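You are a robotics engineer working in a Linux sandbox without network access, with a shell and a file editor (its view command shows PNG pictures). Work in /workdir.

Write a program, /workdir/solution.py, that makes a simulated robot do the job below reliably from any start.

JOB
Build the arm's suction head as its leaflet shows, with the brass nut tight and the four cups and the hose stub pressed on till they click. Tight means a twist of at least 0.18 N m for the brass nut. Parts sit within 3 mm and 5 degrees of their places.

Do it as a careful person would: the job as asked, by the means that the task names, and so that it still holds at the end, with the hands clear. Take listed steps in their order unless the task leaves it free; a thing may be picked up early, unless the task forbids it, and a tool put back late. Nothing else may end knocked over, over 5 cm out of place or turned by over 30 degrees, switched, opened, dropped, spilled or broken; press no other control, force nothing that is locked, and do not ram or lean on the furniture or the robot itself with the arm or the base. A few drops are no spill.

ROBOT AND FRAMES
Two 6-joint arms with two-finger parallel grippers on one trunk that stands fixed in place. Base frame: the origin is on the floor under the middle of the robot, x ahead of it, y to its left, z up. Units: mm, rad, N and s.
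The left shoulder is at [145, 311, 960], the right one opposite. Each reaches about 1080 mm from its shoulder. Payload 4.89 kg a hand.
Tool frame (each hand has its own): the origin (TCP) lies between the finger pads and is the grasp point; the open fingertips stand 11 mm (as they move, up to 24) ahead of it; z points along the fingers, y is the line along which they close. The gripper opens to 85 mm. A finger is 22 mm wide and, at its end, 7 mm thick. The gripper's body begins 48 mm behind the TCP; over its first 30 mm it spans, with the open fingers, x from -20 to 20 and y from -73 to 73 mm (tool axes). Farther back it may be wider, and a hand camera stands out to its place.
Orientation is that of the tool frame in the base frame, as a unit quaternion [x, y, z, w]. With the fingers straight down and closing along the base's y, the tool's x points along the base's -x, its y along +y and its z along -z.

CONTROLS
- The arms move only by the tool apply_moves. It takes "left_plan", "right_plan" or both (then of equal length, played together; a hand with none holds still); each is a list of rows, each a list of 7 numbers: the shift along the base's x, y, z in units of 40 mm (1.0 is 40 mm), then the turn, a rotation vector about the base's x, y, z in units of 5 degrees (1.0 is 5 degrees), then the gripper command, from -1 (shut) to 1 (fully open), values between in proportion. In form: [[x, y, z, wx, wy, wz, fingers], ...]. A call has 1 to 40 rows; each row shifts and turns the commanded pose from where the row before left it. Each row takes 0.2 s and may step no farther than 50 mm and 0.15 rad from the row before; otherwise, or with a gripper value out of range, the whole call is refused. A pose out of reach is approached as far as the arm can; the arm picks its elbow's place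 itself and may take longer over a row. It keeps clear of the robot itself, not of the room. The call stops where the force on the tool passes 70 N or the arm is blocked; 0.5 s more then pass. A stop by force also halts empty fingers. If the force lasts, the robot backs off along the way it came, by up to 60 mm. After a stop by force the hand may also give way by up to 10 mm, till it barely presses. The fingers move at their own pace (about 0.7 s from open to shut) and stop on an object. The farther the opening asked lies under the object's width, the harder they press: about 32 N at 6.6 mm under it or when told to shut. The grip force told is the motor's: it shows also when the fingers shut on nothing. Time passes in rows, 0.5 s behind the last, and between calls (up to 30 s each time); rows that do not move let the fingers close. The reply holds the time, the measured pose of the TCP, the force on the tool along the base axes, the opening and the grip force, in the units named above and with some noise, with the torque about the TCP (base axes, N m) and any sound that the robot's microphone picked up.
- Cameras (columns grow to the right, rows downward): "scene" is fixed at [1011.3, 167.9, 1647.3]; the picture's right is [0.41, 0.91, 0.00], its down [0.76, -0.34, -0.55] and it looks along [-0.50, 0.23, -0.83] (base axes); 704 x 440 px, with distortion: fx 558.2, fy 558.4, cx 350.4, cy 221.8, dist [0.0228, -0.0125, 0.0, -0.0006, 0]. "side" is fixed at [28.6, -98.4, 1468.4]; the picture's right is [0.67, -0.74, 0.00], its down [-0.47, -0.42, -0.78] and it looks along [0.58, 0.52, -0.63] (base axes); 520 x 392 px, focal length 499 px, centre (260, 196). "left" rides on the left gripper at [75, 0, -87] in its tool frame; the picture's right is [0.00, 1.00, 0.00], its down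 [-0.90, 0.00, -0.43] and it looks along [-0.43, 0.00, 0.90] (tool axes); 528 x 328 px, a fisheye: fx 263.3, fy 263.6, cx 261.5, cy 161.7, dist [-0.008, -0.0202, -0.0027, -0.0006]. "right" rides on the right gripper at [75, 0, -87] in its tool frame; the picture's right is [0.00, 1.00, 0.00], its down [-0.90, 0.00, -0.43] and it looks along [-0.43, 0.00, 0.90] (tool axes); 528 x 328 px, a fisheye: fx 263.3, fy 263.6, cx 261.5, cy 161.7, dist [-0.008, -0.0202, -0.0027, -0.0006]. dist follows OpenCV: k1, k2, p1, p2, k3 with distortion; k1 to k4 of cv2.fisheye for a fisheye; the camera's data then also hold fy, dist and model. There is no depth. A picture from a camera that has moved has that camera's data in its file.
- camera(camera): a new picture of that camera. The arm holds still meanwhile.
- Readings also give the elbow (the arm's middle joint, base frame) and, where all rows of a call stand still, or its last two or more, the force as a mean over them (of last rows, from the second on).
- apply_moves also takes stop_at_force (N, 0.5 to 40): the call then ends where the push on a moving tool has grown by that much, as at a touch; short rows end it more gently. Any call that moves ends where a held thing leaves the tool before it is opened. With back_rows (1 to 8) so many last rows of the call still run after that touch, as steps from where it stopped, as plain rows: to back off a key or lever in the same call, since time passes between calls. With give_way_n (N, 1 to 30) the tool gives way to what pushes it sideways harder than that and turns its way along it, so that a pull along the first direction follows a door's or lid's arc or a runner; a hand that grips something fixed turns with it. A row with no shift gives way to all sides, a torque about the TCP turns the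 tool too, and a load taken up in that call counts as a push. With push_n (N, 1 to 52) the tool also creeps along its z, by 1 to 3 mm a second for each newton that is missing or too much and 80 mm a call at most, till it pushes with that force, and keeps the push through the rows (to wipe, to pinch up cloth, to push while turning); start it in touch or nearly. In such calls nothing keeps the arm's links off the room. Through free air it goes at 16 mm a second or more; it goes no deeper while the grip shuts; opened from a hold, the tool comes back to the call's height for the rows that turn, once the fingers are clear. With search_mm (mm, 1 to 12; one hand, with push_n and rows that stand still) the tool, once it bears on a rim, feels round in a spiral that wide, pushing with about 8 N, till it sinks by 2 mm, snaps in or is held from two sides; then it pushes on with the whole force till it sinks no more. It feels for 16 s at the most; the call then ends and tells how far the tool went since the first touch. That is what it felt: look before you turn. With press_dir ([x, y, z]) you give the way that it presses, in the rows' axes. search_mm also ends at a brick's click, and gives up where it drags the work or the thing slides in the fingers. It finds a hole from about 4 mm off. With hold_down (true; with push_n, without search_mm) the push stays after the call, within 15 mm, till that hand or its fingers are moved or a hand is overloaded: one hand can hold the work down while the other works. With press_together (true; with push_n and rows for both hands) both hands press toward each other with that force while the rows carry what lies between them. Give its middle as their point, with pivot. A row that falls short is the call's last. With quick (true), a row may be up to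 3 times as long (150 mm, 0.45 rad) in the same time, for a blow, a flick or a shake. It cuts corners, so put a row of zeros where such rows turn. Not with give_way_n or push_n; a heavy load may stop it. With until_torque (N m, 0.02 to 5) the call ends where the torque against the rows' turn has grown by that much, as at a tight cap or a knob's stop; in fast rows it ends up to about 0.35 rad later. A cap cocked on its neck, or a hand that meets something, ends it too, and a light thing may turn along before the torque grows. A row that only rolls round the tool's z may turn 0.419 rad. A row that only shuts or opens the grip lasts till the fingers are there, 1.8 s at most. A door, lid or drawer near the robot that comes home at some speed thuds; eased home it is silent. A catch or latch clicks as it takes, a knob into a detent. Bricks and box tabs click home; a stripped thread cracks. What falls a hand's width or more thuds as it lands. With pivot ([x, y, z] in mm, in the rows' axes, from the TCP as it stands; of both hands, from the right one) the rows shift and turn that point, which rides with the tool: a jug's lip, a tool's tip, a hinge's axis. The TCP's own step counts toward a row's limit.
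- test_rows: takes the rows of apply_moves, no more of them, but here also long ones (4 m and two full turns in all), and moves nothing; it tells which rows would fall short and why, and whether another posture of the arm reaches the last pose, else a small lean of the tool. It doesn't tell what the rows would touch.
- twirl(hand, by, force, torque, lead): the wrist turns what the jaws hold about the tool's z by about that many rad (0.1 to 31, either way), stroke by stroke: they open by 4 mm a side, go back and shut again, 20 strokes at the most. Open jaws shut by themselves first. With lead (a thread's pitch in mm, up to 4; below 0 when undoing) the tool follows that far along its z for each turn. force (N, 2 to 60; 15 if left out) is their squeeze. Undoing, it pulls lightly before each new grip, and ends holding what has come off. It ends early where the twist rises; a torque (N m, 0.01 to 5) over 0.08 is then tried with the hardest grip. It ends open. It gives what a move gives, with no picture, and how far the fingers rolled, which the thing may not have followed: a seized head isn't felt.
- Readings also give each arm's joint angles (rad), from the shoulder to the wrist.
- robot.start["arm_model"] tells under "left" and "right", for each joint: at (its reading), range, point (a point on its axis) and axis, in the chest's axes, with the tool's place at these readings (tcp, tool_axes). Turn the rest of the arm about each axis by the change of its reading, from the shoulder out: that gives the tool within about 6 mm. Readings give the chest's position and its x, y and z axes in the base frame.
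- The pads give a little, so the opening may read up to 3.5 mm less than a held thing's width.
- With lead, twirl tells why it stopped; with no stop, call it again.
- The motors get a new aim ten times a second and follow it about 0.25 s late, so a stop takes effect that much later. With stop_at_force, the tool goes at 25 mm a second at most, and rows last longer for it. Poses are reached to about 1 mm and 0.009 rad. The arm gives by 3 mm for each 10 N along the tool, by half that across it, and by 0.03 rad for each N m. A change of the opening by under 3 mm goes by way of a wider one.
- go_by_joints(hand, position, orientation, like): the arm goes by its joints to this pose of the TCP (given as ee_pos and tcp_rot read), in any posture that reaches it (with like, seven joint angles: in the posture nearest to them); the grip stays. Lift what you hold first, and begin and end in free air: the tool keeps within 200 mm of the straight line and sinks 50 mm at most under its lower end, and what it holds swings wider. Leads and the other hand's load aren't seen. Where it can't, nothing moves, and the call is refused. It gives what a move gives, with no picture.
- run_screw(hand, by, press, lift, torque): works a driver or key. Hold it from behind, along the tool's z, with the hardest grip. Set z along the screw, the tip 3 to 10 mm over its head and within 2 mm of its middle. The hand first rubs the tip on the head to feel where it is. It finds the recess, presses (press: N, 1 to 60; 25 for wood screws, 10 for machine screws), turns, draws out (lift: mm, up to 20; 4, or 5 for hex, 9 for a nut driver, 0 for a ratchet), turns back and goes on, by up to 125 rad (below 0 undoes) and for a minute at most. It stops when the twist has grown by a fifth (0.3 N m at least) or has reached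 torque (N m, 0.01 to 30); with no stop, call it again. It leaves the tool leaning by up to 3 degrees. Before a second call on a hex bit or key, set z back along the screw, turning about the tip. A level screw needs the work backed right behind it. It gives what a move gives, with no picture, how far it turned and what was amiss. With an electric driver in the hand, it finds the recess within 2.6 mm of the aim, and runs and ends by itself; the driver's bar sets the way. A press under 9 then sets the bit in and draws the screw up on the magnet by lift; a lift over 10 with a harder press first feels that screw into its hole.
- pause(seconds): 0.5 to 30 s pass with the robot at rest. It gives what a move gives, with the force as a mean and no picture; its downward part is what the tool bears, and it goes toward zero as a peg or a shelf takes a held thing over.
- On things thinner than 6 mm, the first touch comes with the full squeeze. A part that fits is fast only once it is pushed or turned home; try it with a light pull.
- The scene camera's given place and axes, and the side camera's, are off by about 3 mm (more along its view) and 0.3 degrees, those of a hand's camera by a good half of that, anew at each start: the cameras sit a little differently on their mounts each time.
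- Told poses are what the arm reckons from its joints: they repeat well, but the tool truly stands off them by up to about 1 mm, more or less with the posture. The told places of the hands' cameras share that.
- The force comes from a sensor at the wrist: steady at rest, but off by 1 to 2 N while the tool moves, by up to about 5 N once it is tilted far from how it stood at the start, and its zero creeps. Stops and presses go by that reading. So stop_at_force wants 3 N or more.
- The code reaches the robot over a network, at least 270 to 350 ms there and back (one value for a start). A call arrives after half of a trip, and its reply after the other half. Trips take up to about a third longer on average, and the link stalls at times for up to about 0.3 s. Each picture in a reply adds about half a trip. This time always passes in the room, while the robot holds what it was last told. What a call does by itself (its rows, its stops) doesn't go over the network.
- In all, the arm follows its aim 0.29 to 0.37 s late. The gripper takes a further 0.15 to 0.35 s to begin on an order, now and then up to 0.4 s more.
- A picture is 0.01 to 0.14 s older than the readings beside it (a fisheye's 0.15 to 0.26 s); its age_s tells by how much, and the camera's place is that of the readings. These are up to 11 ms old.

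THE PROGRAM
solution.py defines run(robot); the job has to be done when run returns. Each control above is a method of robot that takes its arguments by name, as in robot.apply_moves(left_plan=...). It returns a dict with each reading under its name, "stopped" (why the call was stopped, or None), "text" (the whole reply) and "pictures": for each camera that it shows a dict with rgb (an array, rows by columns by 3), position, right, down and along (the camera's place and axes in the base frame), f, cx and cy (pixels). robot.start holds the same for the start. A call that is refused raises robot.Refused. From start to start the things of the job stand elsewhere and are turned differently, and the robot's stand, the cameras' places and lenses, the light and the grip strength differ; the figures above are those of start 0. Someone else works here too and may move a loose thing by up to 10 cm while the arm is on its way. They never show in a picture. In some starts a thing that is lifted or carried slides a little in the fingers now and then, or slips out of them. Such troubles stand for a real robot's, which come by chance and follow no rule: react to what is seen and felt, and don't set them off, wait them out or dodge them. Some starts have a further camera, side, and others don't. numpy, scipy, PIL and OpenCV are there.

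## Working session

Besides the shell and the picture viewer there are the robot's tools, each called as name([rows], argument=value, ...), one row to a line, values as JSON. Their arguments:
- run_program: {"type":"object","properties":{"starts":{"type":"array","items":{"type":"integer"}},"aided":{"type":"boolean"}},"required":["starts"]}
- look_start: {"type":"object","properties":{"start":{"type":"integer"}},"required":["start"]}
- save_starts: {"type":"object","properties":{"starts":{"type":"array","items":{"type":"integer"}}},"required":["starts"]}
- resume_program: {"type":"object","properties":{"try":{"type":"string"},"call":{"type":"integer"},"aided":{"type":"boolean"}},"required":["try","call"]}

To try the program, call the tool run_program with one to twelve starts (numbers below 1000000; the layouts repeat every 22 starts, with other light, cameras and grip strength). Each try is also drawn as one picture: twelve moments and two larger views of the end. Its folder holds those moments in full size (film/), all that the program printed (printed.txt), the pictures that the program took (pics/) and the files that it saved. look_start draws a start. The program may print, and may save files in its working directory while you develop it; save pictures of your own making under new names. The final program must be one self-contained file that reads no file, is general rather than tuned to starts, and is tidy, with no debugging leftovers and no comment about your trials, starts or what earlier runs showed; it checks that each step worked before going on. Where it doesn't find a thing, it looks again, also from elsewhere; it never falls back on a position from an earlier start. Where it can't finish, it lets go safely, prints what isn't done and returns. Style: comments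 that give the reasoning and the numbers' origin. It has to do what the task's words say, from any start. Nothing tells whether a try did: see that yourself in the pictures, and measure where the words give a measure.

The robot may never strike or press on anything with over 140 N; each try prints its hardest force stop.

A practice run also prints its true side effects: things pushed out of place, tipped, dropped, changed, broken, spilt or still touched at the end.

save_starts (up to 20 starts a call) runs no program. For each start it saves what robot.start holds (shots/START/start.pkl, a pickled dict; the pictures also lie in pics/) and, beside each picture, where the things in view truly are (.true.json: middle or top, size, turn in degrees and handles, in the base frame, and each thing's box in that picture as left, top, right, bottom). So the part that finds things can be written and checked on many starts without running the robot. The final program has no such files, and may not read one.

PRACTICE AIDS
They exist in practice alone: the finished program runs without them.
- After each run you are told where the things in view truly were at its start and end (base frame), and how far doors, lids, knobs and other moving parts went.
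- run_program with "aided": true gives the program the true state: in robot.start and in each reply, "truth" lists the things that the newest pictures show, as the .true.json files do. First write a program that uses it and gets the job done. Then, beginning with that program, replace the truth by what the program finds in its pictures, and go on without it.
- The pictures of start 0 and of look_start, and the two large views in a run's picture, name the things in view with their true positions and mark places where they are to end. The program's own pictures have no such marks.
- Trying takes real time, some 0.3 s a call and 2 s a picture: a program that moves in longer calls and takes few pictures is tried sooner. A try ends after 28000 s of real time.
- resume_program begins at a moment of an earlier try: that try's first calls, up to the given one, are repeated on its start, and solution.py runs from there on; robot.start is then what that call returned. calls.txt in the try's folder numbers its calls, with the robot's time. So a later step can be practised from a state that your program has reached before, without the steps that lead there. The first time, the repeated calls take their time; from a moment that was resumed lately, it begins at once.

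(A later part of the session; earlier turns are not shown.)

View /workdir/runs/024_start0/film.png

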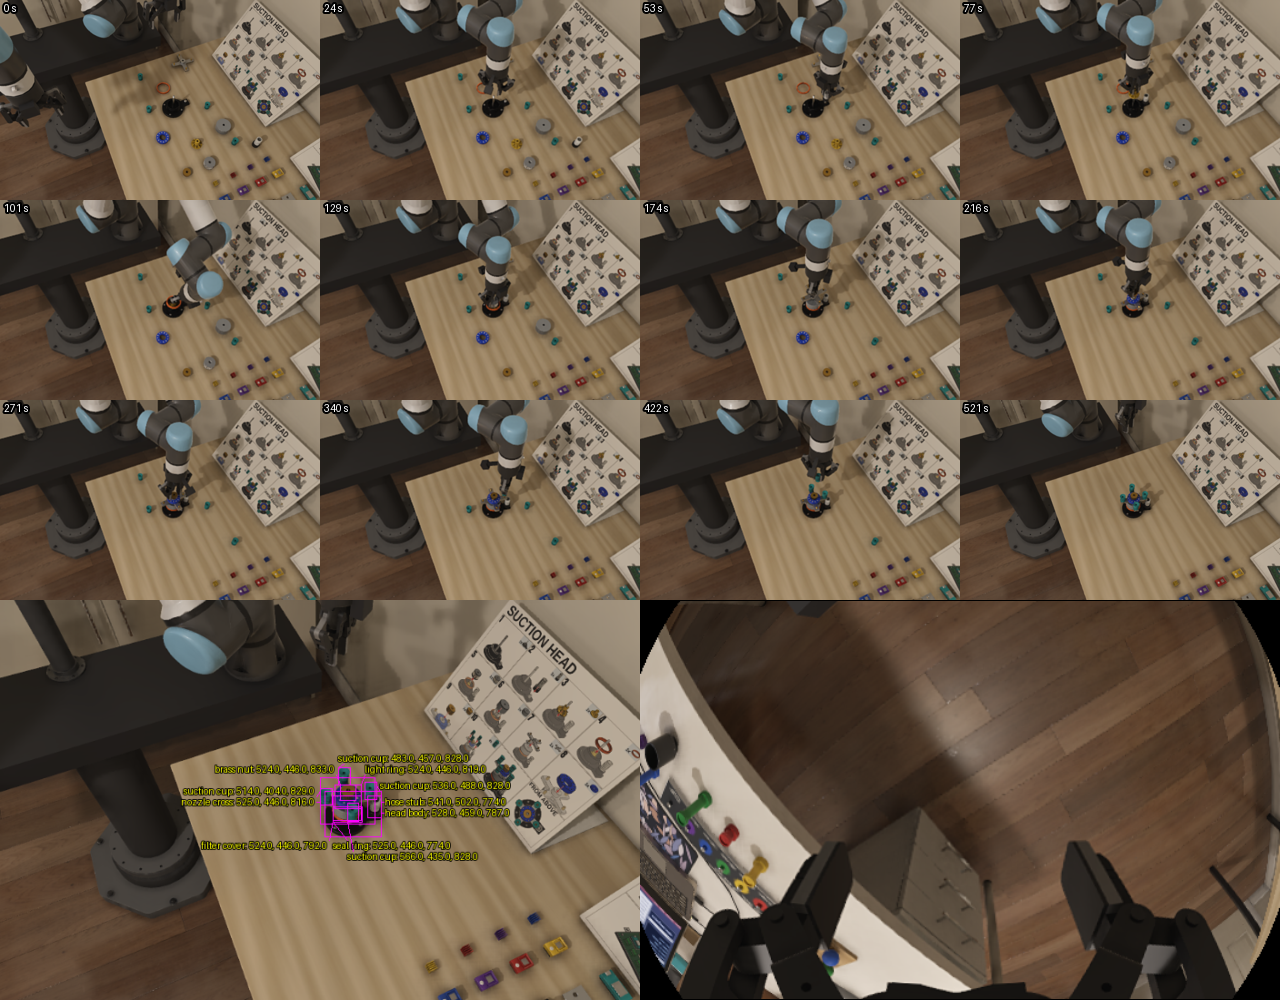

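```bash
cd /workdir; sed -n '331,$p' runs/024_start0/log.txt | grep -v '^#.* t=' | cut -c1-150 | head -90
```

```text
    placed [484.07 455.02 814.36] yaw -56.3 tilt 0.2 share 0.83/71 [-0.1  -0.02  0.36]
    ===== suction cup
    plan suction cup left 0.0 room 15.0 distance 537.62
#199 shot 55 left 
    seen suction cup 1.0 [577.77 577.52 740.  ] yaw -0.0 tilt 0.0 share 0.99/70
#203 shot 56 left 
    gripped [578.92 578.42 740.  ] yaw 0.0 tilt 0.0 share 0.85/52
    room 8.32
#205 shot 57 left ['suction cup [517.0, 403.0, 867.0] 21.0']
    head nozzle cross [526.01 443.78 806.  ] yaw 78.5 tilt 0.0 share 0.69/52
#207 shot 58 left ['suction cup [516.0, 400.0, 848.0] 21.0']
    held [517.62 400.99 832.12] yaw 94.4 tilt 0.3 share 0.70/53 [0.07 0.03 0.  ]
    head nozzle cross [525.65 443.1  806.  ] yaw 78.8 tilt 0.0 share 1.00/16
#209 shot 59 left ['suction cup [553.0, 454.0, 912.0] -39.0']
    find head [654.01419918 499.77764821 740.        ] [667.57 505.93 740.  ] yaw 157.9 tilt 0.0 share 0.33/43
    find head [520.01419918 441.77764821 740.        ] [526.61 446.66 740.  ] yaw 76.9 tilt 0.0 share 0.98/55
    head nozzle cross [526.43 446.68 806.  ] yaw 78.4 tilt 0.0 share 0.80/79
    room 8.36
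#211 shot 60 left ['suction cup [516.0, 403.0, 868.0] 20.0']
    head nozzle cross [526.62 445.91 806.  ] yaw 78.4 tilt 0.0 share 0.94/35
#213 shot 61 left ['suction cup [516.0, 403.0, 847.0] 20.0']
    held [517.65 404.39 832.04] yaw 93.6 tilt 0.1 share 0.71/52 [-0.08  0.18  0.  ]
    head nozzle cross [525.44 443.42 806.  ] yaw 79.0 tilt 0.0 share 1.00/19
#215 shot 62 left ['suction cup [553.0, 456.0, 912.0] -14.0']
    find head [654.62172222 495.91455909 740.        ] [661.64 511.   740.  ] yaw -49.3 tilt 0.0 share 0.19/73
    find head [520.62172222 441.91455909 740.        ] [526.41 446.5  740.  ] yaw 76.7 tilt 0.0 share 1.00/54
    head nozzle cross [526.45 446.28 806.  ] yaw 78.8 tilt 0.0 share 0.87/76
    room 8.52
#217 shot 63 left ['suction cup [516.0, 403.0, 868.0] 45.0']
    head nozzle cross [526.56 447.43 806.  ] yaw 78.8 tilt 0.0 share 0.85/33
#219 shot 64 left ['suction cup [517.0, 404.0, 848.0] 45.0']
    held [518.3  405.33 832.18] yaw 93.6 tilt 0.1 share 0.70/53 [-0.03  0.17  0.  ]
    head nozzle cross [526.21 447.42 806.  ] yaw 79.2 tilt 0.0 share 1.00/16
#221 shot 65 left ['suction cup [554.0, 458.0, 912.0] -14.0']
    find head [644.56312876 495.43388481 740.        ] [648.85 506.1  740.  ] yaw -84.7 tilt 0.0 share 0.12/75
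    find head [508.56312876 455.43388481 740.        ] [516.78 456.44 740.  ] yaw -100.2 tilt 0.0 share 0.23/73
#223 shot 66 left ['suction cup [483.0, 455.0, 828.0] -47.0', 'suction cup [505.0, 468.0, 912.0] 101.0']
    find head [388.56312876 537.43388481 740.        ] [385.07 538.37 740.  ] yaw -83.2 tilt 0.0 share 0.25/52
    find head [544.56312876 445.43388481 740.        ] [533.99 446.59 740.  ] yaw 56.8 tilt 0.0 share 0.28/64
#225 shot 67 left ['suction cup [522.0, 417.0, 912.0] -128.0']
    find head [514.56312876 309.43388481 740.        ] [510.73 308.31 740.  ] yaw 85.8 tilt 0.0 share 0.29/79
    find head [524.56312876 465.43388481 740.        ] [525.4  470.12 740.  ] yaw -67.3 tilt 0.0 share 0.29/75
    PRINT Trying again: the head is not to be seen.
    set down [672. 352. 740.] room 15.0
#228 shot 68 left ['suction cup [669.0, 353.0, 868.0] -102.0']
    held [671.61 351.29 852.34] yaw -52.7 tilt 0.4 share 0.98/52 [-0.25  0.15  0.  ]
    touched at [671.80554889 351.74554563 738.93723494]
    plan suction cup left 0.0 room 15.0 distance 615.6
#235 shot 69 left 
    seen suction cup 1.0 [671.6  352.44 740.  ] yaw -0.0 tilt 0.0 share 0.99/69
#239 shot 70 left 
    gripped [671.87 352.04 740.  ] yaw 0.0 tilt 0.0 share 0.94/54
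    room 7.91
#241 shot 71 left ['suction cup [516.0, 405.0, 867.0] 45.0']
    head nozzle cross [526.71 446.55 806.  ] yaw 78.3 tilt 0.0 share 0.87/38
#243 shot 72 left ['suction cup [516.0, 404.0, 847.0] 45.0']
    held [517.81 405.03 831.76] yaw 146.4 tilt 0.2 share 0.74/54 [-0.06  0.18  0.  ]
    head nozzle cross [524.81 443.6  806.  ] yaw 80.0 tilt 0.0 share 0.95/21
    shift [-0.4  -3.82 -0.  ] turn 0.0 tilt 0.18
    gap 8.26
    gap 8.26
    gap -0.64
#251 shot 73 left 
    head nozzle cross [522.54 443.74 806.  ] yaw 79.1 tilt 0.0 share 0.59/27
    placed [514.5  401.62 816.51] yaw 145.1 tilt 2.3 share 0.75/71 [0.12 0.1  2.51]
    ===== suction cup
    plan suction cup left 0.0 room 15.0 distance 718.4
#253 shot 74 left 
    seen suction cup 1.0 [759.4  592.82 740.  ] yaw 0.0 tilt 0.0 share 0.88/69
#257 shot 75 left 
    gripped [759.98 593.5  740.  ] yaw 0.0 tilt 0.0 share 0.83/54
    room 7.05
#259 shot 76 left ['suction cup [561.0, 435.0, 867.0] -144.0']
    head nozzle cross [523.95 443.81 806.  ] yaw 79.5 tilt 0.0 share 0.48/48
#261 shot 77 left ['suction cup [549.0, 454.0, 912.0] -114.0']
    find head [648.53713137 491.74145645 740.        ] [652.87 494.18 740.  ] yaw 16.7 tilt 0.0 share 0.22/74
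    find head [520.53713137 441.74145645 740.        ] [526.56 445.88 740.  ] yaw 73.2 tilt 0.0 share 0.98/49
    head nozzle cross [526.1  446.21 806.  ] yaw 74.7 tilt 0.0 share 0.75/67
    room 7.05
#263 shot 78 left ['suction cup [565.0, 436.0, 867.0] -149.0']
    head nozzle cross [526.26 446.34 806.  ] yaw 75.0 tilt 0.0 share 0.78/60
#265 shot 79 left ['suction cup [566.0, 435.0, 847.0] -149.0']
    held [568.22 434.88 831.79] yaw -90.2 tilt 0.3 share 0.78/54 [-0.01 -0.12  0.  ]
    head nozzle cross [526.64 445.97 806.  ] yaw 74.9 tilt 0.0 share 0.91/44
    shift [-0.03 -0.11 -0.  ] turn 0.0 tilt 0.33
    gap 3.09
    gap -0.81
#271 shot 80 left 
    head nozzle cross [525.6  446.05 806.  ] yaw 75.1 tilt 0.0 share 0.69/48
    placed [567.41 434.98 815.13] yaw -90.0 tilt 0.7 share 0.89/71 [ 0.25 -0.02  1.13]
```

```bash
cd /workdir; sed -n '/===== brass nut/,$p' runs/024_start1/log.txt | cut -c1-190 | head -52
```

```text
    ===== brass nut
    plan brass nut right 0.0 room 15.0 distance 792.58
#145 t=239 r n=7  p=[816.1, -181.7, 876.6] y=-157 F=[0.3, -0.3, 0.2] T=0.04 w=44.4 
#146 shot 47 right 
    seen brass nut 0.98 [ 819.13 -185.57  740.  ] yaw -0.0 tilt 0.0 share 0.93/88
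#147 t=241 r n=2  p=[819.6, -184.8, 788.6] y=-157 F=[-0.2, -0.7, 0.5] T=0.02 w=44.4 
#148 t=243 r n=3 {'stop_at_force': 5} p=[818.9, -183.8, 769.0] y=-157 F=[0.3, -0.4, 0.6] T=0.03 w=44.4 
#149 t=245 r n=2  p=[819.0, -184.0, 769.3] y=-157 F=[-0.1, 0.1, 0.6] T=0.0 w=28.8 
#150 shot 48 right 
    gripped [ 819.07 -184.69  740.  ] yaw 0.0 tilt 0.0 share 0.93/91
    room 6.34
#151 t=249 r n=10  p=[622.4, -78.8, 880.9] y=-156 F=[0.3, 0.0, -0.4] T=0.01 w=28.8 
#152 t=250 r n=3  p=[622.7, -78.8, 872.1] y=-155 F=[-0.1, -0.3, 0.0] T=0.03 w=28.8 
#153 shot 49 right ['brass nut [622.0, -79.0, 850.0] 120.0']
    held [623.   -79.35 843.1 ] yaw 2.1 tilt 0.2 share 0.84/91 [-0.02  0.02  0.  ]
    head nozzle cross [622.64 -79.14 806.  ] yaw -5.3 tilt 0.0 share 0.80/93
    shift [-0.39  0.13 -0.  ] turn 0.0 tilt 0.1
#154 t=252 r n=1  p=[622.4, -77.9, 866.1] y=-155 F=[0.1, -0.4, -0.3] T=0.03 w=28.8 
#155 t=253 r n=3 {'stop_at_force': 6.0} p=[622.7, -78.3, 862.4] y=-155 F=[0.3, -0.1, 1.0] T=0.0 w=28.8 stopped in row 3 (right hand): the force on the tool changed by as much as was asked
    gap 7.4
#156 t=257 r n=7 {'push_n': 8, 'until_torque': 0.08} p=[622.3, -78.5, 861.6] y=41 F=[-1.0, -0.8, 6.8] T=0.05 w=28.8 
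    turned -2.86
#157 t=259 r n=2  p=[622.3, -78.5, 861.6] y=41 F=[-0.3, 0.0, 0.2] T=0.02 w=36.8 
#158 t=260 r n=2  p=[622.3, -78.4, 862.5] y=51 F=[-0.1, -0.5, 0.1] T=0.03 w=36.8 
#159 t=262 r n=2  p=[622.3, -78.4, 862.7] y=51 F=[0.0, -0.6, 0.2] T=0.01 w=28.8 
#160 t=263 r n=14 {'push_n': 8, 'until_torque': 0.08} p=[622.3, -78.4, 862.6] y=24 F=[-2.3, -1.5, 8.8] T=0.05 w=28.8 
    turned -3.33
#161 t=265 r n=2  p=[622.3, -78.4, 862.6] y=24 F=[0.3, -0.3, 0.3] T=0.02 w=37.2 
#162 t=267 r n=2  p=[622.5, -79.4, 861.4] y=24 F=[0.1, 0.2, 0.6] T=0.01 w=37.2 
#163 t=268 r n=2  p=[622.4, -79.3, 861.5] y=24 F=[-0.1, 0.7, 0.6] T=0.0 w=28.8 
#164 t=270 r n=15 {'push_n': 8, 'until_torque': 0.08} p=[622.4, -79.3, 861.5] y=24 F=[-0.5, 0.6, 0.6] T=0.0 w=28.8 
    turned -3.33
#165 t=271 r n=2  p=[622.5, -79.6, 861.5] y=24 F=[0.1, -0.4, 0.3] T=0.0 w=37.2 
#166 t=273 r n=2  p=[623.4, -80.7, 866.8] y=24 F=[0.4, -0.1, 0.2] T=0.0 w=37.2 
#167 t=275 r n=2  p=[623.3, -80.5, 867.0] y=24 F=[0.1, 0.8, 0.5] T=0.02 w=28.8 
#168 t=276 r n=15 {'push_n': 8, 'until_torque': 0.08} p=[623.3, -80.5, 867.0] y=24 F=[0.2, 0.7, 0.5] T=0.02 w=28.8 
    turned -3.33
#169 t=278 r n=2  p=[623.7, -81.3, 866.9] y=24 F=[0.2, -0.5, 0.0] T=0.02 w=36.8 
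#170 t=279 r n=2  p=[623.1, -82.7, 865.6] y=24 F=[0.0, -0.3, 0.2] T=0.01 w=36.8 
#171 t=281 r n=2  p=[623.1, -82.5, 865.9] y=24 F=[-0.2, 0.9, 0.7] T=0.0 w=28.8 
#172 t=282 r n=15 {'push_n': 8, 'until_torque': 0.08} p=[623.1, -82.5, 865.9] y=24 F=[-0.4, 1.0, 0.7] T=0.01 w=28.8 
    turned -3.33
#173 t=284 r n=2  p=[623.1, -82.5, 865.9] y=24 F=[0.4, -0.2, 0.3] T=0.0 w=36.8 
#174 t=285 r n=2  p=[623.6, -83.5, 866.0] y=24 F=[0.3, -0.3, 0.2] T=0.03 w=36.8 
#175 t=287 r n=2  p=[623.5, -83.4, 866.2] y=23 F=[-0.4, 0.2, 0.6] T=0.02 w=28.8 
#176 t=288 r n=15 {'push_n': 8, 'until_torque': 0.08} p=[623.5, -83.4, 866.2] y=23 F=[0.2, 0.4, 0.3] T=0.02 w=28.8 
    turned -3.33
#177 t=290 r n=2  p=[623.9, -84.4, 866.0] y=23 F=[-0.1, -0.4, 0.1] T=0.01 w=37.2 
#178 t=291 r n=2  p=[624.5, -85.3, 866.2] y=23 F=[-0.4, -0.4, 0.4] T=-0.02 w=36.8 
#179 t=293 r n=2  p=[624.5, -85.2, 866.3] y=23 F=[0.1, 0.4, 0.4] T=0.01 w=28.8 
#180 t=294 r n=15 {'push_n': 8, 'until_torque': 0.08} p=[624.5, -85.2, 866.3] y=23 F=[-0.6, 0.5, 0.4] T=0.02 w=28.8 
    turned -3.33
```

```bash
cd /workdir; echo "--12"; sed -n '/turned 3[0-9]/,$p' runs/024_start12/log.txt | cut -c1-170 | tail -n +5 | head -36; echo "--8"; cut -c1-170 runs/024_start8/log.txt | head -34; echo "--5";  cut -c1-250 runs/024_start5/log.txt | head -30
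```

```text
--12
#156 t=313 l n=15 {'push_n': 8, 'until_torque': 0.08} p=[678.9, 569.6, 854.2] y=52 F=[-0.6, -0.4, 5.1] T=-0.15 w=28.1 stopped in row 15 (left hand): the torque grew by th
    turned 37.78
#157 t=315 l n=2  p=[679.0, 569.5, 854.2] y=53 F=[0.0, -0.1, 1.0] T=-0.01 w=37.3 
#158 t=317 l n=3  p=[679.0, 569.5, 855.4] y=91 F=[0.0, -0.3, 1.0] T=-0.02 w=37.3 
#159 t=319 l n=2  p=[679.0, 569.4, 855.5] y=91 F=[0.4, 0.0, 0.8] T=-0.01 w=28.8 
#160 t=320 l n=3 {'push_n': 18} p=[679.1, 569.4, 855.4] y=91 F=[-3.2, -1.7, 18.0] T=-0.02 w=28.8 
#161 t=323 l n=13 {'push_n': 18, 'until_torque': 0.28} p=[679.5, 569.9, 853.2] y=78 F=[-0.6, -0.4, 3.5] T=-0.12 w=28.1 stopped in row 7 (left hand): the torque grew by th
#162 t=325 l n=2  p=[679.4, 570.0, 852.1] y=78 F=[0.2, -0.1, 0.6] T=0.02 w=36.4 
#163 t=327 l n=4  p=[679.6, 570.2, 877.9] y=78 F=[0.2, -0.2, 0.5] T=-0.02 w=36.4 
#164 shot 42 left 
    head nozzle cross [679.13 572.22 806.  ] yaw 84.1 tilt 0.0 share 0.22/102
#165 t=333 l n=20  p=[705.2, 581.0, 929.6] y=-154 F=[-0.3, -0.4, 0.6] T=0.0 w=36.4 
#166 shot 43 left 
    find head [665.19672358 562.5579541  740.        ] [673.67 570.41 740.  ] yaw -51.8 tilt 0.0 share 0.25/59
    find head [799.19672358 702.5579541  740.        ] [794.28 704.54 740.  ] yaw -107.6 tilt 0.0 share 0.41/56
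#167 t=339 l n=17  p=[655.6, 588.9, 929.6] y=-40 F=[0.1, -0.2, 1.1] T=-0.02 w=36.4 
#168 shot 44 left 
    find head [687.19672358 556.5579541  740.        ] [682.12 566.7  740.  ] yaw -111.8 tilt 0.0 share 0.44/59
    find head [651.19672358 466.5579541  740.        ] [649.51 471.58 740.  ] yaw 67.8 tilt 0.0 share 0.12/51
#169 t=348 l n=31  p=[679.1, 539.5, 930.1] y=91 F=[-0.3, -0.2, 0.5] T=0.0 w=36.4 
#170 shot 45 left 
    find head [679.19672358 588.5579541  740.        ] [678.48 575.77 740.  ] yaw 74.6 tilt 0.0 share 0.26/80
    find head [625.19672358 422.5579541  740.        ] [632.6  428.87 740.  ] yaw 36.5 tilt 0.0 share 0.23/44
    PRINT Trying again: the head is not to be seen.
#171 t=352 l n=3  p=[679.1, 539.5, 930.1] y=91 F=[-0.4, 0.0, 0.2] T=0.0 w=36.4 
#172 t=357 l n=19  p=[380.0, 478.9, 1060.0] y=-145 F=[-0.3, -0.3, 0.3] T=-0.01 w=36.4 
#173 shot 46 scene 
#174 t=361 l n=9  p=[667.7, 516.5, 1059.8] y=-158 F=[0.7, -0.2, 0.6] T=-0.03 w=36.4 
#175 shot 47 left 
#176 t=364 l n=7  p=[538.4, 647.2, 1059.5] y=-140 F=[0.1, -0.7, 0.6] T=0.0 w=36.4 
#177 shot 48 left 
#178 t=368 l n=10  p=[779.6, 387.2, 1059.6] y=-172 F=[-0.2, 0.3, 0.8] T=-0.01 w=36.4 
#179 shot 49 left 
#180 t=371 l n=8  p=[538.3, 386.8, 1060.6] y=-168 F=[0.1, -0.1, 0.8] T=-0.01 w=36.4 
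#181 shot 50 left 
    PRINT Trying again: the brass nut is nowhere to be seen.
--8
    builder right [('impeller', array([ 726., -414.])), ('filter cover', array([550.,  -4.])), ('pleated filter', array([656., -38.])), ('suction cup', array([ 470., -248
    plan head body right 0.0 room 15.0 distance 587.86
#1 t=8 l n=11  p=[380.2, 479.8, 1060.1] y=-145 F=[0.0, 0.6, 0.1] T=-0.01 w=85.3 
#2 t=12 r n=12  p=[628.0, -268.0, 877.3] y=180 F=[0.0, 0.3, 0.1] T=0.02 w=24.5 
#3 shot 0 right 
    seen head body 0.84 [ 629.54 -274.26  740.  ] yaw -86.9 tilt 0.0 share 0.97/130
#4 shot 1 scene 
#5 t=16 r n=3  p=[630.1, -274.5, 879.5] y=-179 F=[0.1, -0.1, -0.3] T=0.0 w=24.5 
#6 shot 2 right 
#7 t=18 r n=5  p=[630.1, -275.4, 939.2] y=-179 F=[0.1, 0.0, -0.3] T=-0.01 w=24.5 
#8 shot 3 right 
#9 t=24 r n=19  p=[630.4, -275.3, 880.2] y=-65 F=[0.2, -0.5, -0.1] T=0.01 w=24.5 
#10 shot 4 right 
#11 t=26 r n=4  p=[606.4, -224.9, 880.2] y=-64 F=[0.4, -0.3, -0.2] T=0.0 w=24.5 
#12 shot 5 right 
#13 t=34 r n=31  p=[609.4, -325.9, 879.9] y=66 F=[0.0, 0.6, 0.3] T=0.01 w=24.5 
#14 shot 6 right 
#15 t=36 r n=6  p=[637.7, -256.7, 939.9] y=67 F=[0.2, -0.8, 0.0] T=-0.01 w=24.5 
#16 shot 7 right 
    calibrated [ 629.5  -272.75  740.  ] yaw -87.1 tilt 0.0 share 0.45/883 [ 1.1536e+00 -6.5960e-01 -8.7370e-01 -2.7000e-03  1.9000e-03  2.0000e-04]
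    PRINT Trying again: the pictures of the head body do not agree.
#17 t=39 r n=3  p=[637.7, -256.8, 939.9] y=67 F=[0.4, -0.7, -0.1] T=0.0 w=24.5 
    builder right [('impeller', array([ 726., -414.])), ('filter cover', array([550.,  -4.])), ('pleated filter', array([656., -38.])), ('suction cup', array([ 470., -248
#18 t=45 r n=13  p=[380.7, -479.0, 1059.7] y=145 F=[-0.1, 0.3, -0.4] T=0.01 w=24.5 
#19 shot 8 scene 
#20 t=51 r n=12  p=[665.9, -131.4, 1059.7] y=-166 F=[-0.2, -0.3, 0.2] T=0.01 w=24.5 
#21 shot 9 right 
#22 t=57 r n=7  p=[536.5, -1.6, 1060.0] y=-151 F=[-0.1, -0.1, 0.0] T=0.0 w=24.5 
#23 shot 10 right 
#24 t=62 r n=10  p=[764.8, -268.6, 1058.8] y=-179 F=[-0.1, -0.1, -0.3] T=0.01 w=24.5 
#25 shot 11 right 
#26 t=68 r n=8  p=[536.5, -261.5, 1059.6] y=-177 F=[0.1, 0.0, -0.2] T=0.0 w=24.5 
#27 shot 12 right 
    PRINT Trying again: the head body is nowhere to be seen.
--5
    builder left [('impeller', array([780., 156.])), ('suction cup', array([ 794., -102.])), ('pleated filter', array([902., 114.])), ('suction cup', array([630.,  54.])), ('brass nut', array([ 894., -104.])), ('suction cup', array([810., 226.])), ('
    plan head body left 15.0 room 15.0 distance 892.11
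#1 t=8 r n=8  p=[380.0, -479.2, 1060.2] y=145 F=[0.5, 0.7, 0.3] T=0.0 w=85.1 
#2 t=12 l n=16  p=[853.5, 12.5, 876.9] y=-105 F=[-0.4, -0.1, 0.1] T=0.01 w=24.3 
#3 shot 0 left 
    seen head body 0.64 [848.57  11.19 740.  ] yaw 86.3 tilt 0.0 share 0.24/166
    seen head body 0.07 False
    seen head body 0.2 False
    seen head body 0.13 False
#4 t=18 l n=19  p=[378.5, 479.7, 1059.8] y=-145 F=[-0.3, -0.3, -0.2] T=-0.01 w=24.3 
#5 shot 1 scene 
    plan head body left 25.0 room 6.2 distance 765.71
#6 t=29 l n=23  p=[470.7, -223.3, 876.8] y=-68 F=[-0.7, -0.9, -0.6] T=0.05 w=24.3 
#7 shot 2 left 
    seen head body 0.15 False
    seen head body 0.32 [544.01 -94.19 740.  ] yaw -172.9 tilt 0.0 share 0.14/129
    seen head body 0.16 False
    seen head body 0.09 False
#8 t=36 l n=21  p=[378.0, 480.3, 1060.2] y=-145 F=[-0.4, -0.2, 0.0] T=0.01 w=24.3 
#9 shot 3 scene 
    plan head body left 35.0 room -1.1 distance 142.01
#10 t=45 l n=14  p=[144.9, 534.7, 876.7] y=172 F=[0.1, 0.3, 1.0] T=0.01 w=24.3 
#11 shot 4 left 
    seen head body 0.4 [ 79.05 510.48 740.  ] yaw 44.3 tilt 0.0 share 0.09/147
    seen head body 0.5 [230.36 635.2  740.  ] yaw 143.6 tilt 0.0 share 0.19/140
    seen head body 0.29 False
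    seen head body 0.37 [ 58.1  423.36 740.  ] yaw 28.7 tilt 0.0 share 0.09/127
#12 t=51 l n=12  p=[379.1, 480.5, 1059.7] y=-145 F=[-0.2, 0.4, 0.3] T=0.0 w=24.3 
#13 shot 5 scene 
    plan head body left 0.0 room 15.0 distance 678.46
```

```bash
cd /workdir; for s in 1 3 12; do echo "-- $s"; sed -n '1,/===== brass nut/p' runs/024_start$s/log.txt | grep -E 'SLID|PRINT|placed|calib|touched|set down|gap|stopped in.*(limit|block)' | cut -c1-200; done
```

```text
-- 1
    set down [624. -80. 740.] room 15.0
    touched at [624.61909845 -80.61163209 739.80430864]
    calibrated [623.24 -80.57 740.  ] yaw 82.2 tilt 0.0 share 0.97/843 [-3.6760e-01 -5.8270e-01  1.2591e+00 -1.7000e-03  2.9000e-03  2.0000e-04]
    set down [ 800. -112.  740.] room 15.0
    touched at [ 800.145183   -112.22335273  740.01902183]
    gap 0.02
    placed [630.77 -23.19 751.14] yaw -22.0 tilt 0.6 share 0.76/83 [ 0.   -0.    1.14]
    gap -0.71
    placed [622.99 -80.89 751.25] yaw 37.1 tilt 0.8 share 0.91/32 [-0.   -0.03  1.25]
    gap 1.67
    placed [623.91 -78.73 772.88] yaw -0.2 tilt 2.5 share 0.83/107 [0.18 0.4  2.88]
    gap -0.56
    placed [623.02 -79.03 778.08] yaw -0.1 tilt 0.4 share 0.60/94 [-0.07  0.11  0.08]
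    gap 0.11
    placed [623.3  -79.28 777.99] yaw 38.0 tilt 1.5 share 0.91/98 [ 0.17  0.04 -0.01]
    gap -0.15
    placed [623.   -79.14 806.19] yaw -5.4 tilt 0.3 share 0.78/211 [-0.1   0.02  0.19]
    gap -0.34
    placed [622.54 -79.21 814.11] yaw 24.6 tilt 2.0 share 0.84/141 [-0.05 -0.08  0.11]
-- 3
    PRINT Trying again: the head body could not be found.
    calibrated [778.32 -68.02 740.  ] yaw 22.2 tilt 0.0 share 0.96/911 [ 7.7770e-01  9.0610e-01 -5.1833e+00 -6.0000e-04  2.0000e-04  5.0000e-04]
    PRINT Trying again: the hose stub is not in the fingers.
    gap -0.19
    placed [831.34 -45.86 749.5 ] yaw 37.5 tilt 0.6 share 0.72/83 [ 0.02 -0.   -0.5 ]
    gap 0.04
    placed [777.61 -68.32 750.66] yaw 15.1 tilt 1.2 share 0.71/34 [-0.03 -0.02  0.66]
    gap 1.52
    placed [778.69 -67.97 771.54] yaw -90.4 tilt 0.9 share 0.93/107 [ 0.13 -0.12  1.54]
    set down [592.  56. 740.] room 15.0
    touched at [592.09394189  55.82368633 739.59684273]
    gap -0.01
    placed [778.61 -67.82 778.08] yaw -0.3 tilt 0.8 share 0.59/91 [0.01 0.13 0.08]
    gap -0.11
    placed [778.77 -67.8  777.95] yaw 7.9 tilt 0.9 share 0.85/97 [ 0.06  0.2  -0.05]
    PRINT Trying again: the right arm was stopped (stopped in row 9 (right hand): the held thing left the tool; the commanded pose is now the measured one).
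    gap -0.41
    placed [778.14 -67.83 806.59] yaw 24.9 tilt 0.6 share 0.84/174 [-0.09  0.16  0.59]
    set down [592. -24. 740.] room 15.0
    touched at [592.20375528 -23.41915375 739.80212032]
    gap 0.28
    placed [778.08 -67.71 814.41] yaw 24.4 tilt 0.3 share 0.82/141 [-0.1   0.22  0.41]
-- 12
    calibrated [679.31 570.74 740.  ] yaw -96.5 tilt 0.0 share 0.93/908 [ 4.8720e-01  7.3100e-01 -1.3801e+00 -1.3000e-03  1.7000e-03  1.9000e-03]
    gap 8.88
    gap 8.78
    gap 0.18
    placed [672.98 513.14 749.49] yaw -21.7 tilt 0.6 share 0.82/83 [ 0.01 -0.02 -0.51]
    gap -0.44
    placed [679.69 570.93 750.95] yaw 46.0 tilt 0.9 share 0.70/33 [-0.01  0.02  0.95]
    gap 1.67
    placed [679.62 571.02 771.92] yaw 1.1 tilt 1.7 share 0.93/104 [-0.01  0.19  1.92]
    gap 0.13
    placed [679.63 571.2  778.42] yaw 1.1 tilt 0.1 share 0.51/93 [-0.08  0.1   0.42]
    gap 0.18
    placed [679.27 571.01 777.92] yaw 31.6 tilt 1.0 share 0.85/97 [-0.14 -0.12 -0.08]
    gap 0.14
    placed [679.32 571.42 806.73] yaw 85.2 tilt 0.7 share 0.75/172 [-0.19 -0.02  0.73]
    gap -0.08
    placed [679.01 570.51 814.87] yaw -5.0 tilt 1.1 share 0.84/142 [-0.02 -0.05  0.87]
```

```bash
cd /workdir; sed -n '1,/calibrated/p' runs/024_start3/log.txt | cut -c1-150 | grep -v ' shot' | head -24; echo ...; grep -B12 -A10 'stub is not in' runs/024_start3/log.txt | cut -c1-170; echo ...; grep -B6 -A14 'PRINT.*held thing' runs/024_start3/log.txt | cut -c1-200
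```

```text
    builder right [('brass nut', array([ 772., -222.])), ('impeller', array([738.,  42.])), ('suction cup', array([ 648., -186.])), ('filter cover', a
    plan head body right 0.0 room 15.0 distance 801.48
#1 t=8 l n=9  p=[378.6, 480.1, 1060.4] y=-145 F=[-0.4, 0.2, 0.1] T=0.0 w=85.2 
#2 t=11 r n=13  p=[780.1, -67.7, 876.7] y=180 F=[0.1, 0.1, 0.0] T=0.02 w=23.5 
    seen head body 0.81 [778.03 -68.13 740.  ] yaw 113.1 tilt 0.0 share 0.40/136
    seen head body 0.26 False
    seen head body 0.32 [ 910.42 -124.22  740.  ] yaw -55.3 tilt 0.0 share 0.26/125
    seen head body 0.39 [925.54  49.4  740.  ] yaw 98.0 tilt 0.0 share 0.24/123
#4 t=19 r n=18  p=[380.2, -479.6, 1059.7] y=145 F=[0.3, 0.1, -0.4] T=0.01 w=23.5 
    plan head body right 0.0 room 15.0 distance 862.06
#6 t=30 r n=25  p=[527.4, 304.3, 876.7] y=150 F=[0.2, -0.1, -0.2] T=0.03 w=23.5 
    seen head body 0.54 [606.85 183.75 740.  ] yaw -80.5 tilt 0.0 share 0.27/113
    seen head body 0.41 [664.93 294.04 740.  ] yaw 14.6 tilt 0.0 share 0.24/127
    seen head body 0.21 False
    seen head body 0.15 False
#8 t=38 r n=23  p=[379.7, -479.5, 1059.3] y=145 F=[0.2, 0.5, -0.4] T=0.01 w=23.5 
    plan head body right 25.0 room 6.68 distance 380.53
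#10 t=48 r n=15  p=[335.2, -155.8, 877.5] y=-165 F=[-0.6, -0.3, 1.7] T=0.04 w=23.5 
    seen head body 0.26 False
    seen head body 0.28 False
    seen head body 0.19 False
    seen head body 0.14 False
#12 t=52 r n=13  p=[380.0, -479.6, 1060.1] y=145 F=[0.5, 1.0, -0.4] T=0.01 w=23.5 
    plan head body right 25.0 room 3.19 distance 391.14
...
#47 shot 22 right 
    calibrated [778.32 -68.02 740.  ] yaw 22.2 tilt 0.0 share 0.96/911 [ 7.7770e-01  9.0610e-01 -5.1833e+00 -6.0000e-04  2.0000e-04  5.0000e-04]
    ===== hose stub
    plan hose stub right 0.0 room 15.0 distance 873.52
#48 t=162 r n=8  p=[886.1, -135.9, 877.3] y=112 F=[0.0, -0.5, -0.4] T=0.02 w=36.8 
#49 shot 23 right 
    seen hose stub 0.55 [ 883.95 -135.2   740.  ] yaw 0.0 tilt 0.0 share 0.98/82
#50 t=164 r n=2  p=[884.1, -134.3, 823.1] y=113 F=[0.0, -0.1, 0.3] T=0.02 w=36.8 
#51 t=166 r n=4 {'stop_at_force': 5} p=[884.9, -135.1, 791.6] y=113 F=[0.4, -0.2, 0.1] T=0.01 w=36.8 
#52 t=168 r n=2  p=[884.9, -135.1, 791.6] y=113 F=[0.3, -0.1, 0.0] T=0.02 w=0.0 
#53 shot 24 right 
    gripped [ 883.95 -135.2   740.  ] yaw 0.0 tilt 0.0 share 0.00/17
    PRINT Trying again: the hose stub is not in the fingers.
#54 t=170 r n=5  p=[884.7, -135.0, 877.1] y=113 F=[0.3, 0.2, -0.5] T=0.01 w=0.0 
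#55 t=175 r n=18  p=[380.0, -479.9, 1059.8] y=145 F=[0.9, 0.1, -0.1] T=0.0 w=0.0 
#56 shot 25 scene 
    plan hose stub right 0.0 room 15.0 distance 858.17
#57 t=183 r n=20  p=[893.0, -210.3, 877.7] y=150 F=[0.1, 0.2, 0.0] T=0.03 w=36.0 
#58 shot 26 right 
    seen hose stub 0.5 [ 890.82 -210.87  740.  ] yaw 0.0 tilt 0.0 share 0.98/81
#59 t=184 r n=2  p=[891.3, -210.7, 823.7] y=150 F=[-0.2, 0.0, 0.0] T=0.03 w=36.0 
#60 t=187 r n=5 {'stop_at_force': 5} p=[891.4, -210.6, 790.7] y=150 F=[0.2, 0.1, 0.0] T=-0.01 w=36.0 
#61 t=189 r n=2  p=[891.3, -210.7, 790.6] y=150 F=[0.2, 0.2, 0.2] T=0.0 w=18.8 
...
#144 t=320 r n=3 {'stop_at_force': 5} p=[675.5, 221.4, 774.2] y=150 F=[0.1, -0.3, 0.0] T=0.02 w=40.0 
#145 t=322 r n=2  p=[675.5, 221.4, 774.4] y=150 F=[-0.4, -1.1, 0.0] T=0.0 w=23.5 
#146 shot 52 right 
    gripped [676.24 220.62 740.  ] yaw 21.8 tilt 0.0 share 0.66/140
    room 10.63
#147 t=325 r n=12  p=[725.8, 76.4, 887.3] y=152 F=[-0.9, 0.9, 0.4] T=0.01 w=0.0 stopped in row 9 (right hand): the held thing left the tool
    PRINT Trying again: the right arm was stopped (stopped in row 9 (right hand): the held thing left the tool; the commanded pose is now the measured one).
#148 t=327 r n=3  p=[726.7, 76.5, 886.3] y=152 F=[-0.1, -0.2, -0.1] T=0.0 w=0.0 
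#149 t=332 r n=19  p=[380.2, -480.0, 1059.4] y=145 F=[0.1, -0.1, -0.6] T=0.0 w=0.0 
#150 shot 53 scene 
    plan nozzle cross right 0.0 room 15.0 distance 892.46
#151 t=339 r n=23  p=[682.5, 219.5, 877.7] y=150 F=[-0.2, 0.0, -0.3] T=0.01 w=40.0 
#152 shot 54 right 
    seen nozzle cross 0.87 [679.22 219.9  740.  ] yaw 8.4 tilt 0.0 share 0.85/231
#153 t=341 r n=2  p=[679.7, 220.6, 794.2] y=150 F=[0.0, -0.5, -0.5] T=0.01 w=40.0 
#154 t=343 r n=3 {'stop_at_force': 5} p=[679.9, 220.1, 773.1] y=150 F=[-0.2, -0.4, -0.4] T=0.03 w=40.0 
#155 t=345 r n=2  p=[679.9, 220.2, 773.3] y=150 F=[-0.2, 0.2, 0.1] T=0.04 w=23.5 
#156 shot 55 right 
    gripped [680.14 219.95 740.  ] yaw 8.5 tilt 0.0 share 0.72/139
    room 9.77
#157 t=348 r n=12  p=[778.7, -67.9, 885.4] y=166 F=[-0.1, -0.1, -0.9] T=0.02 w=23.5 
```

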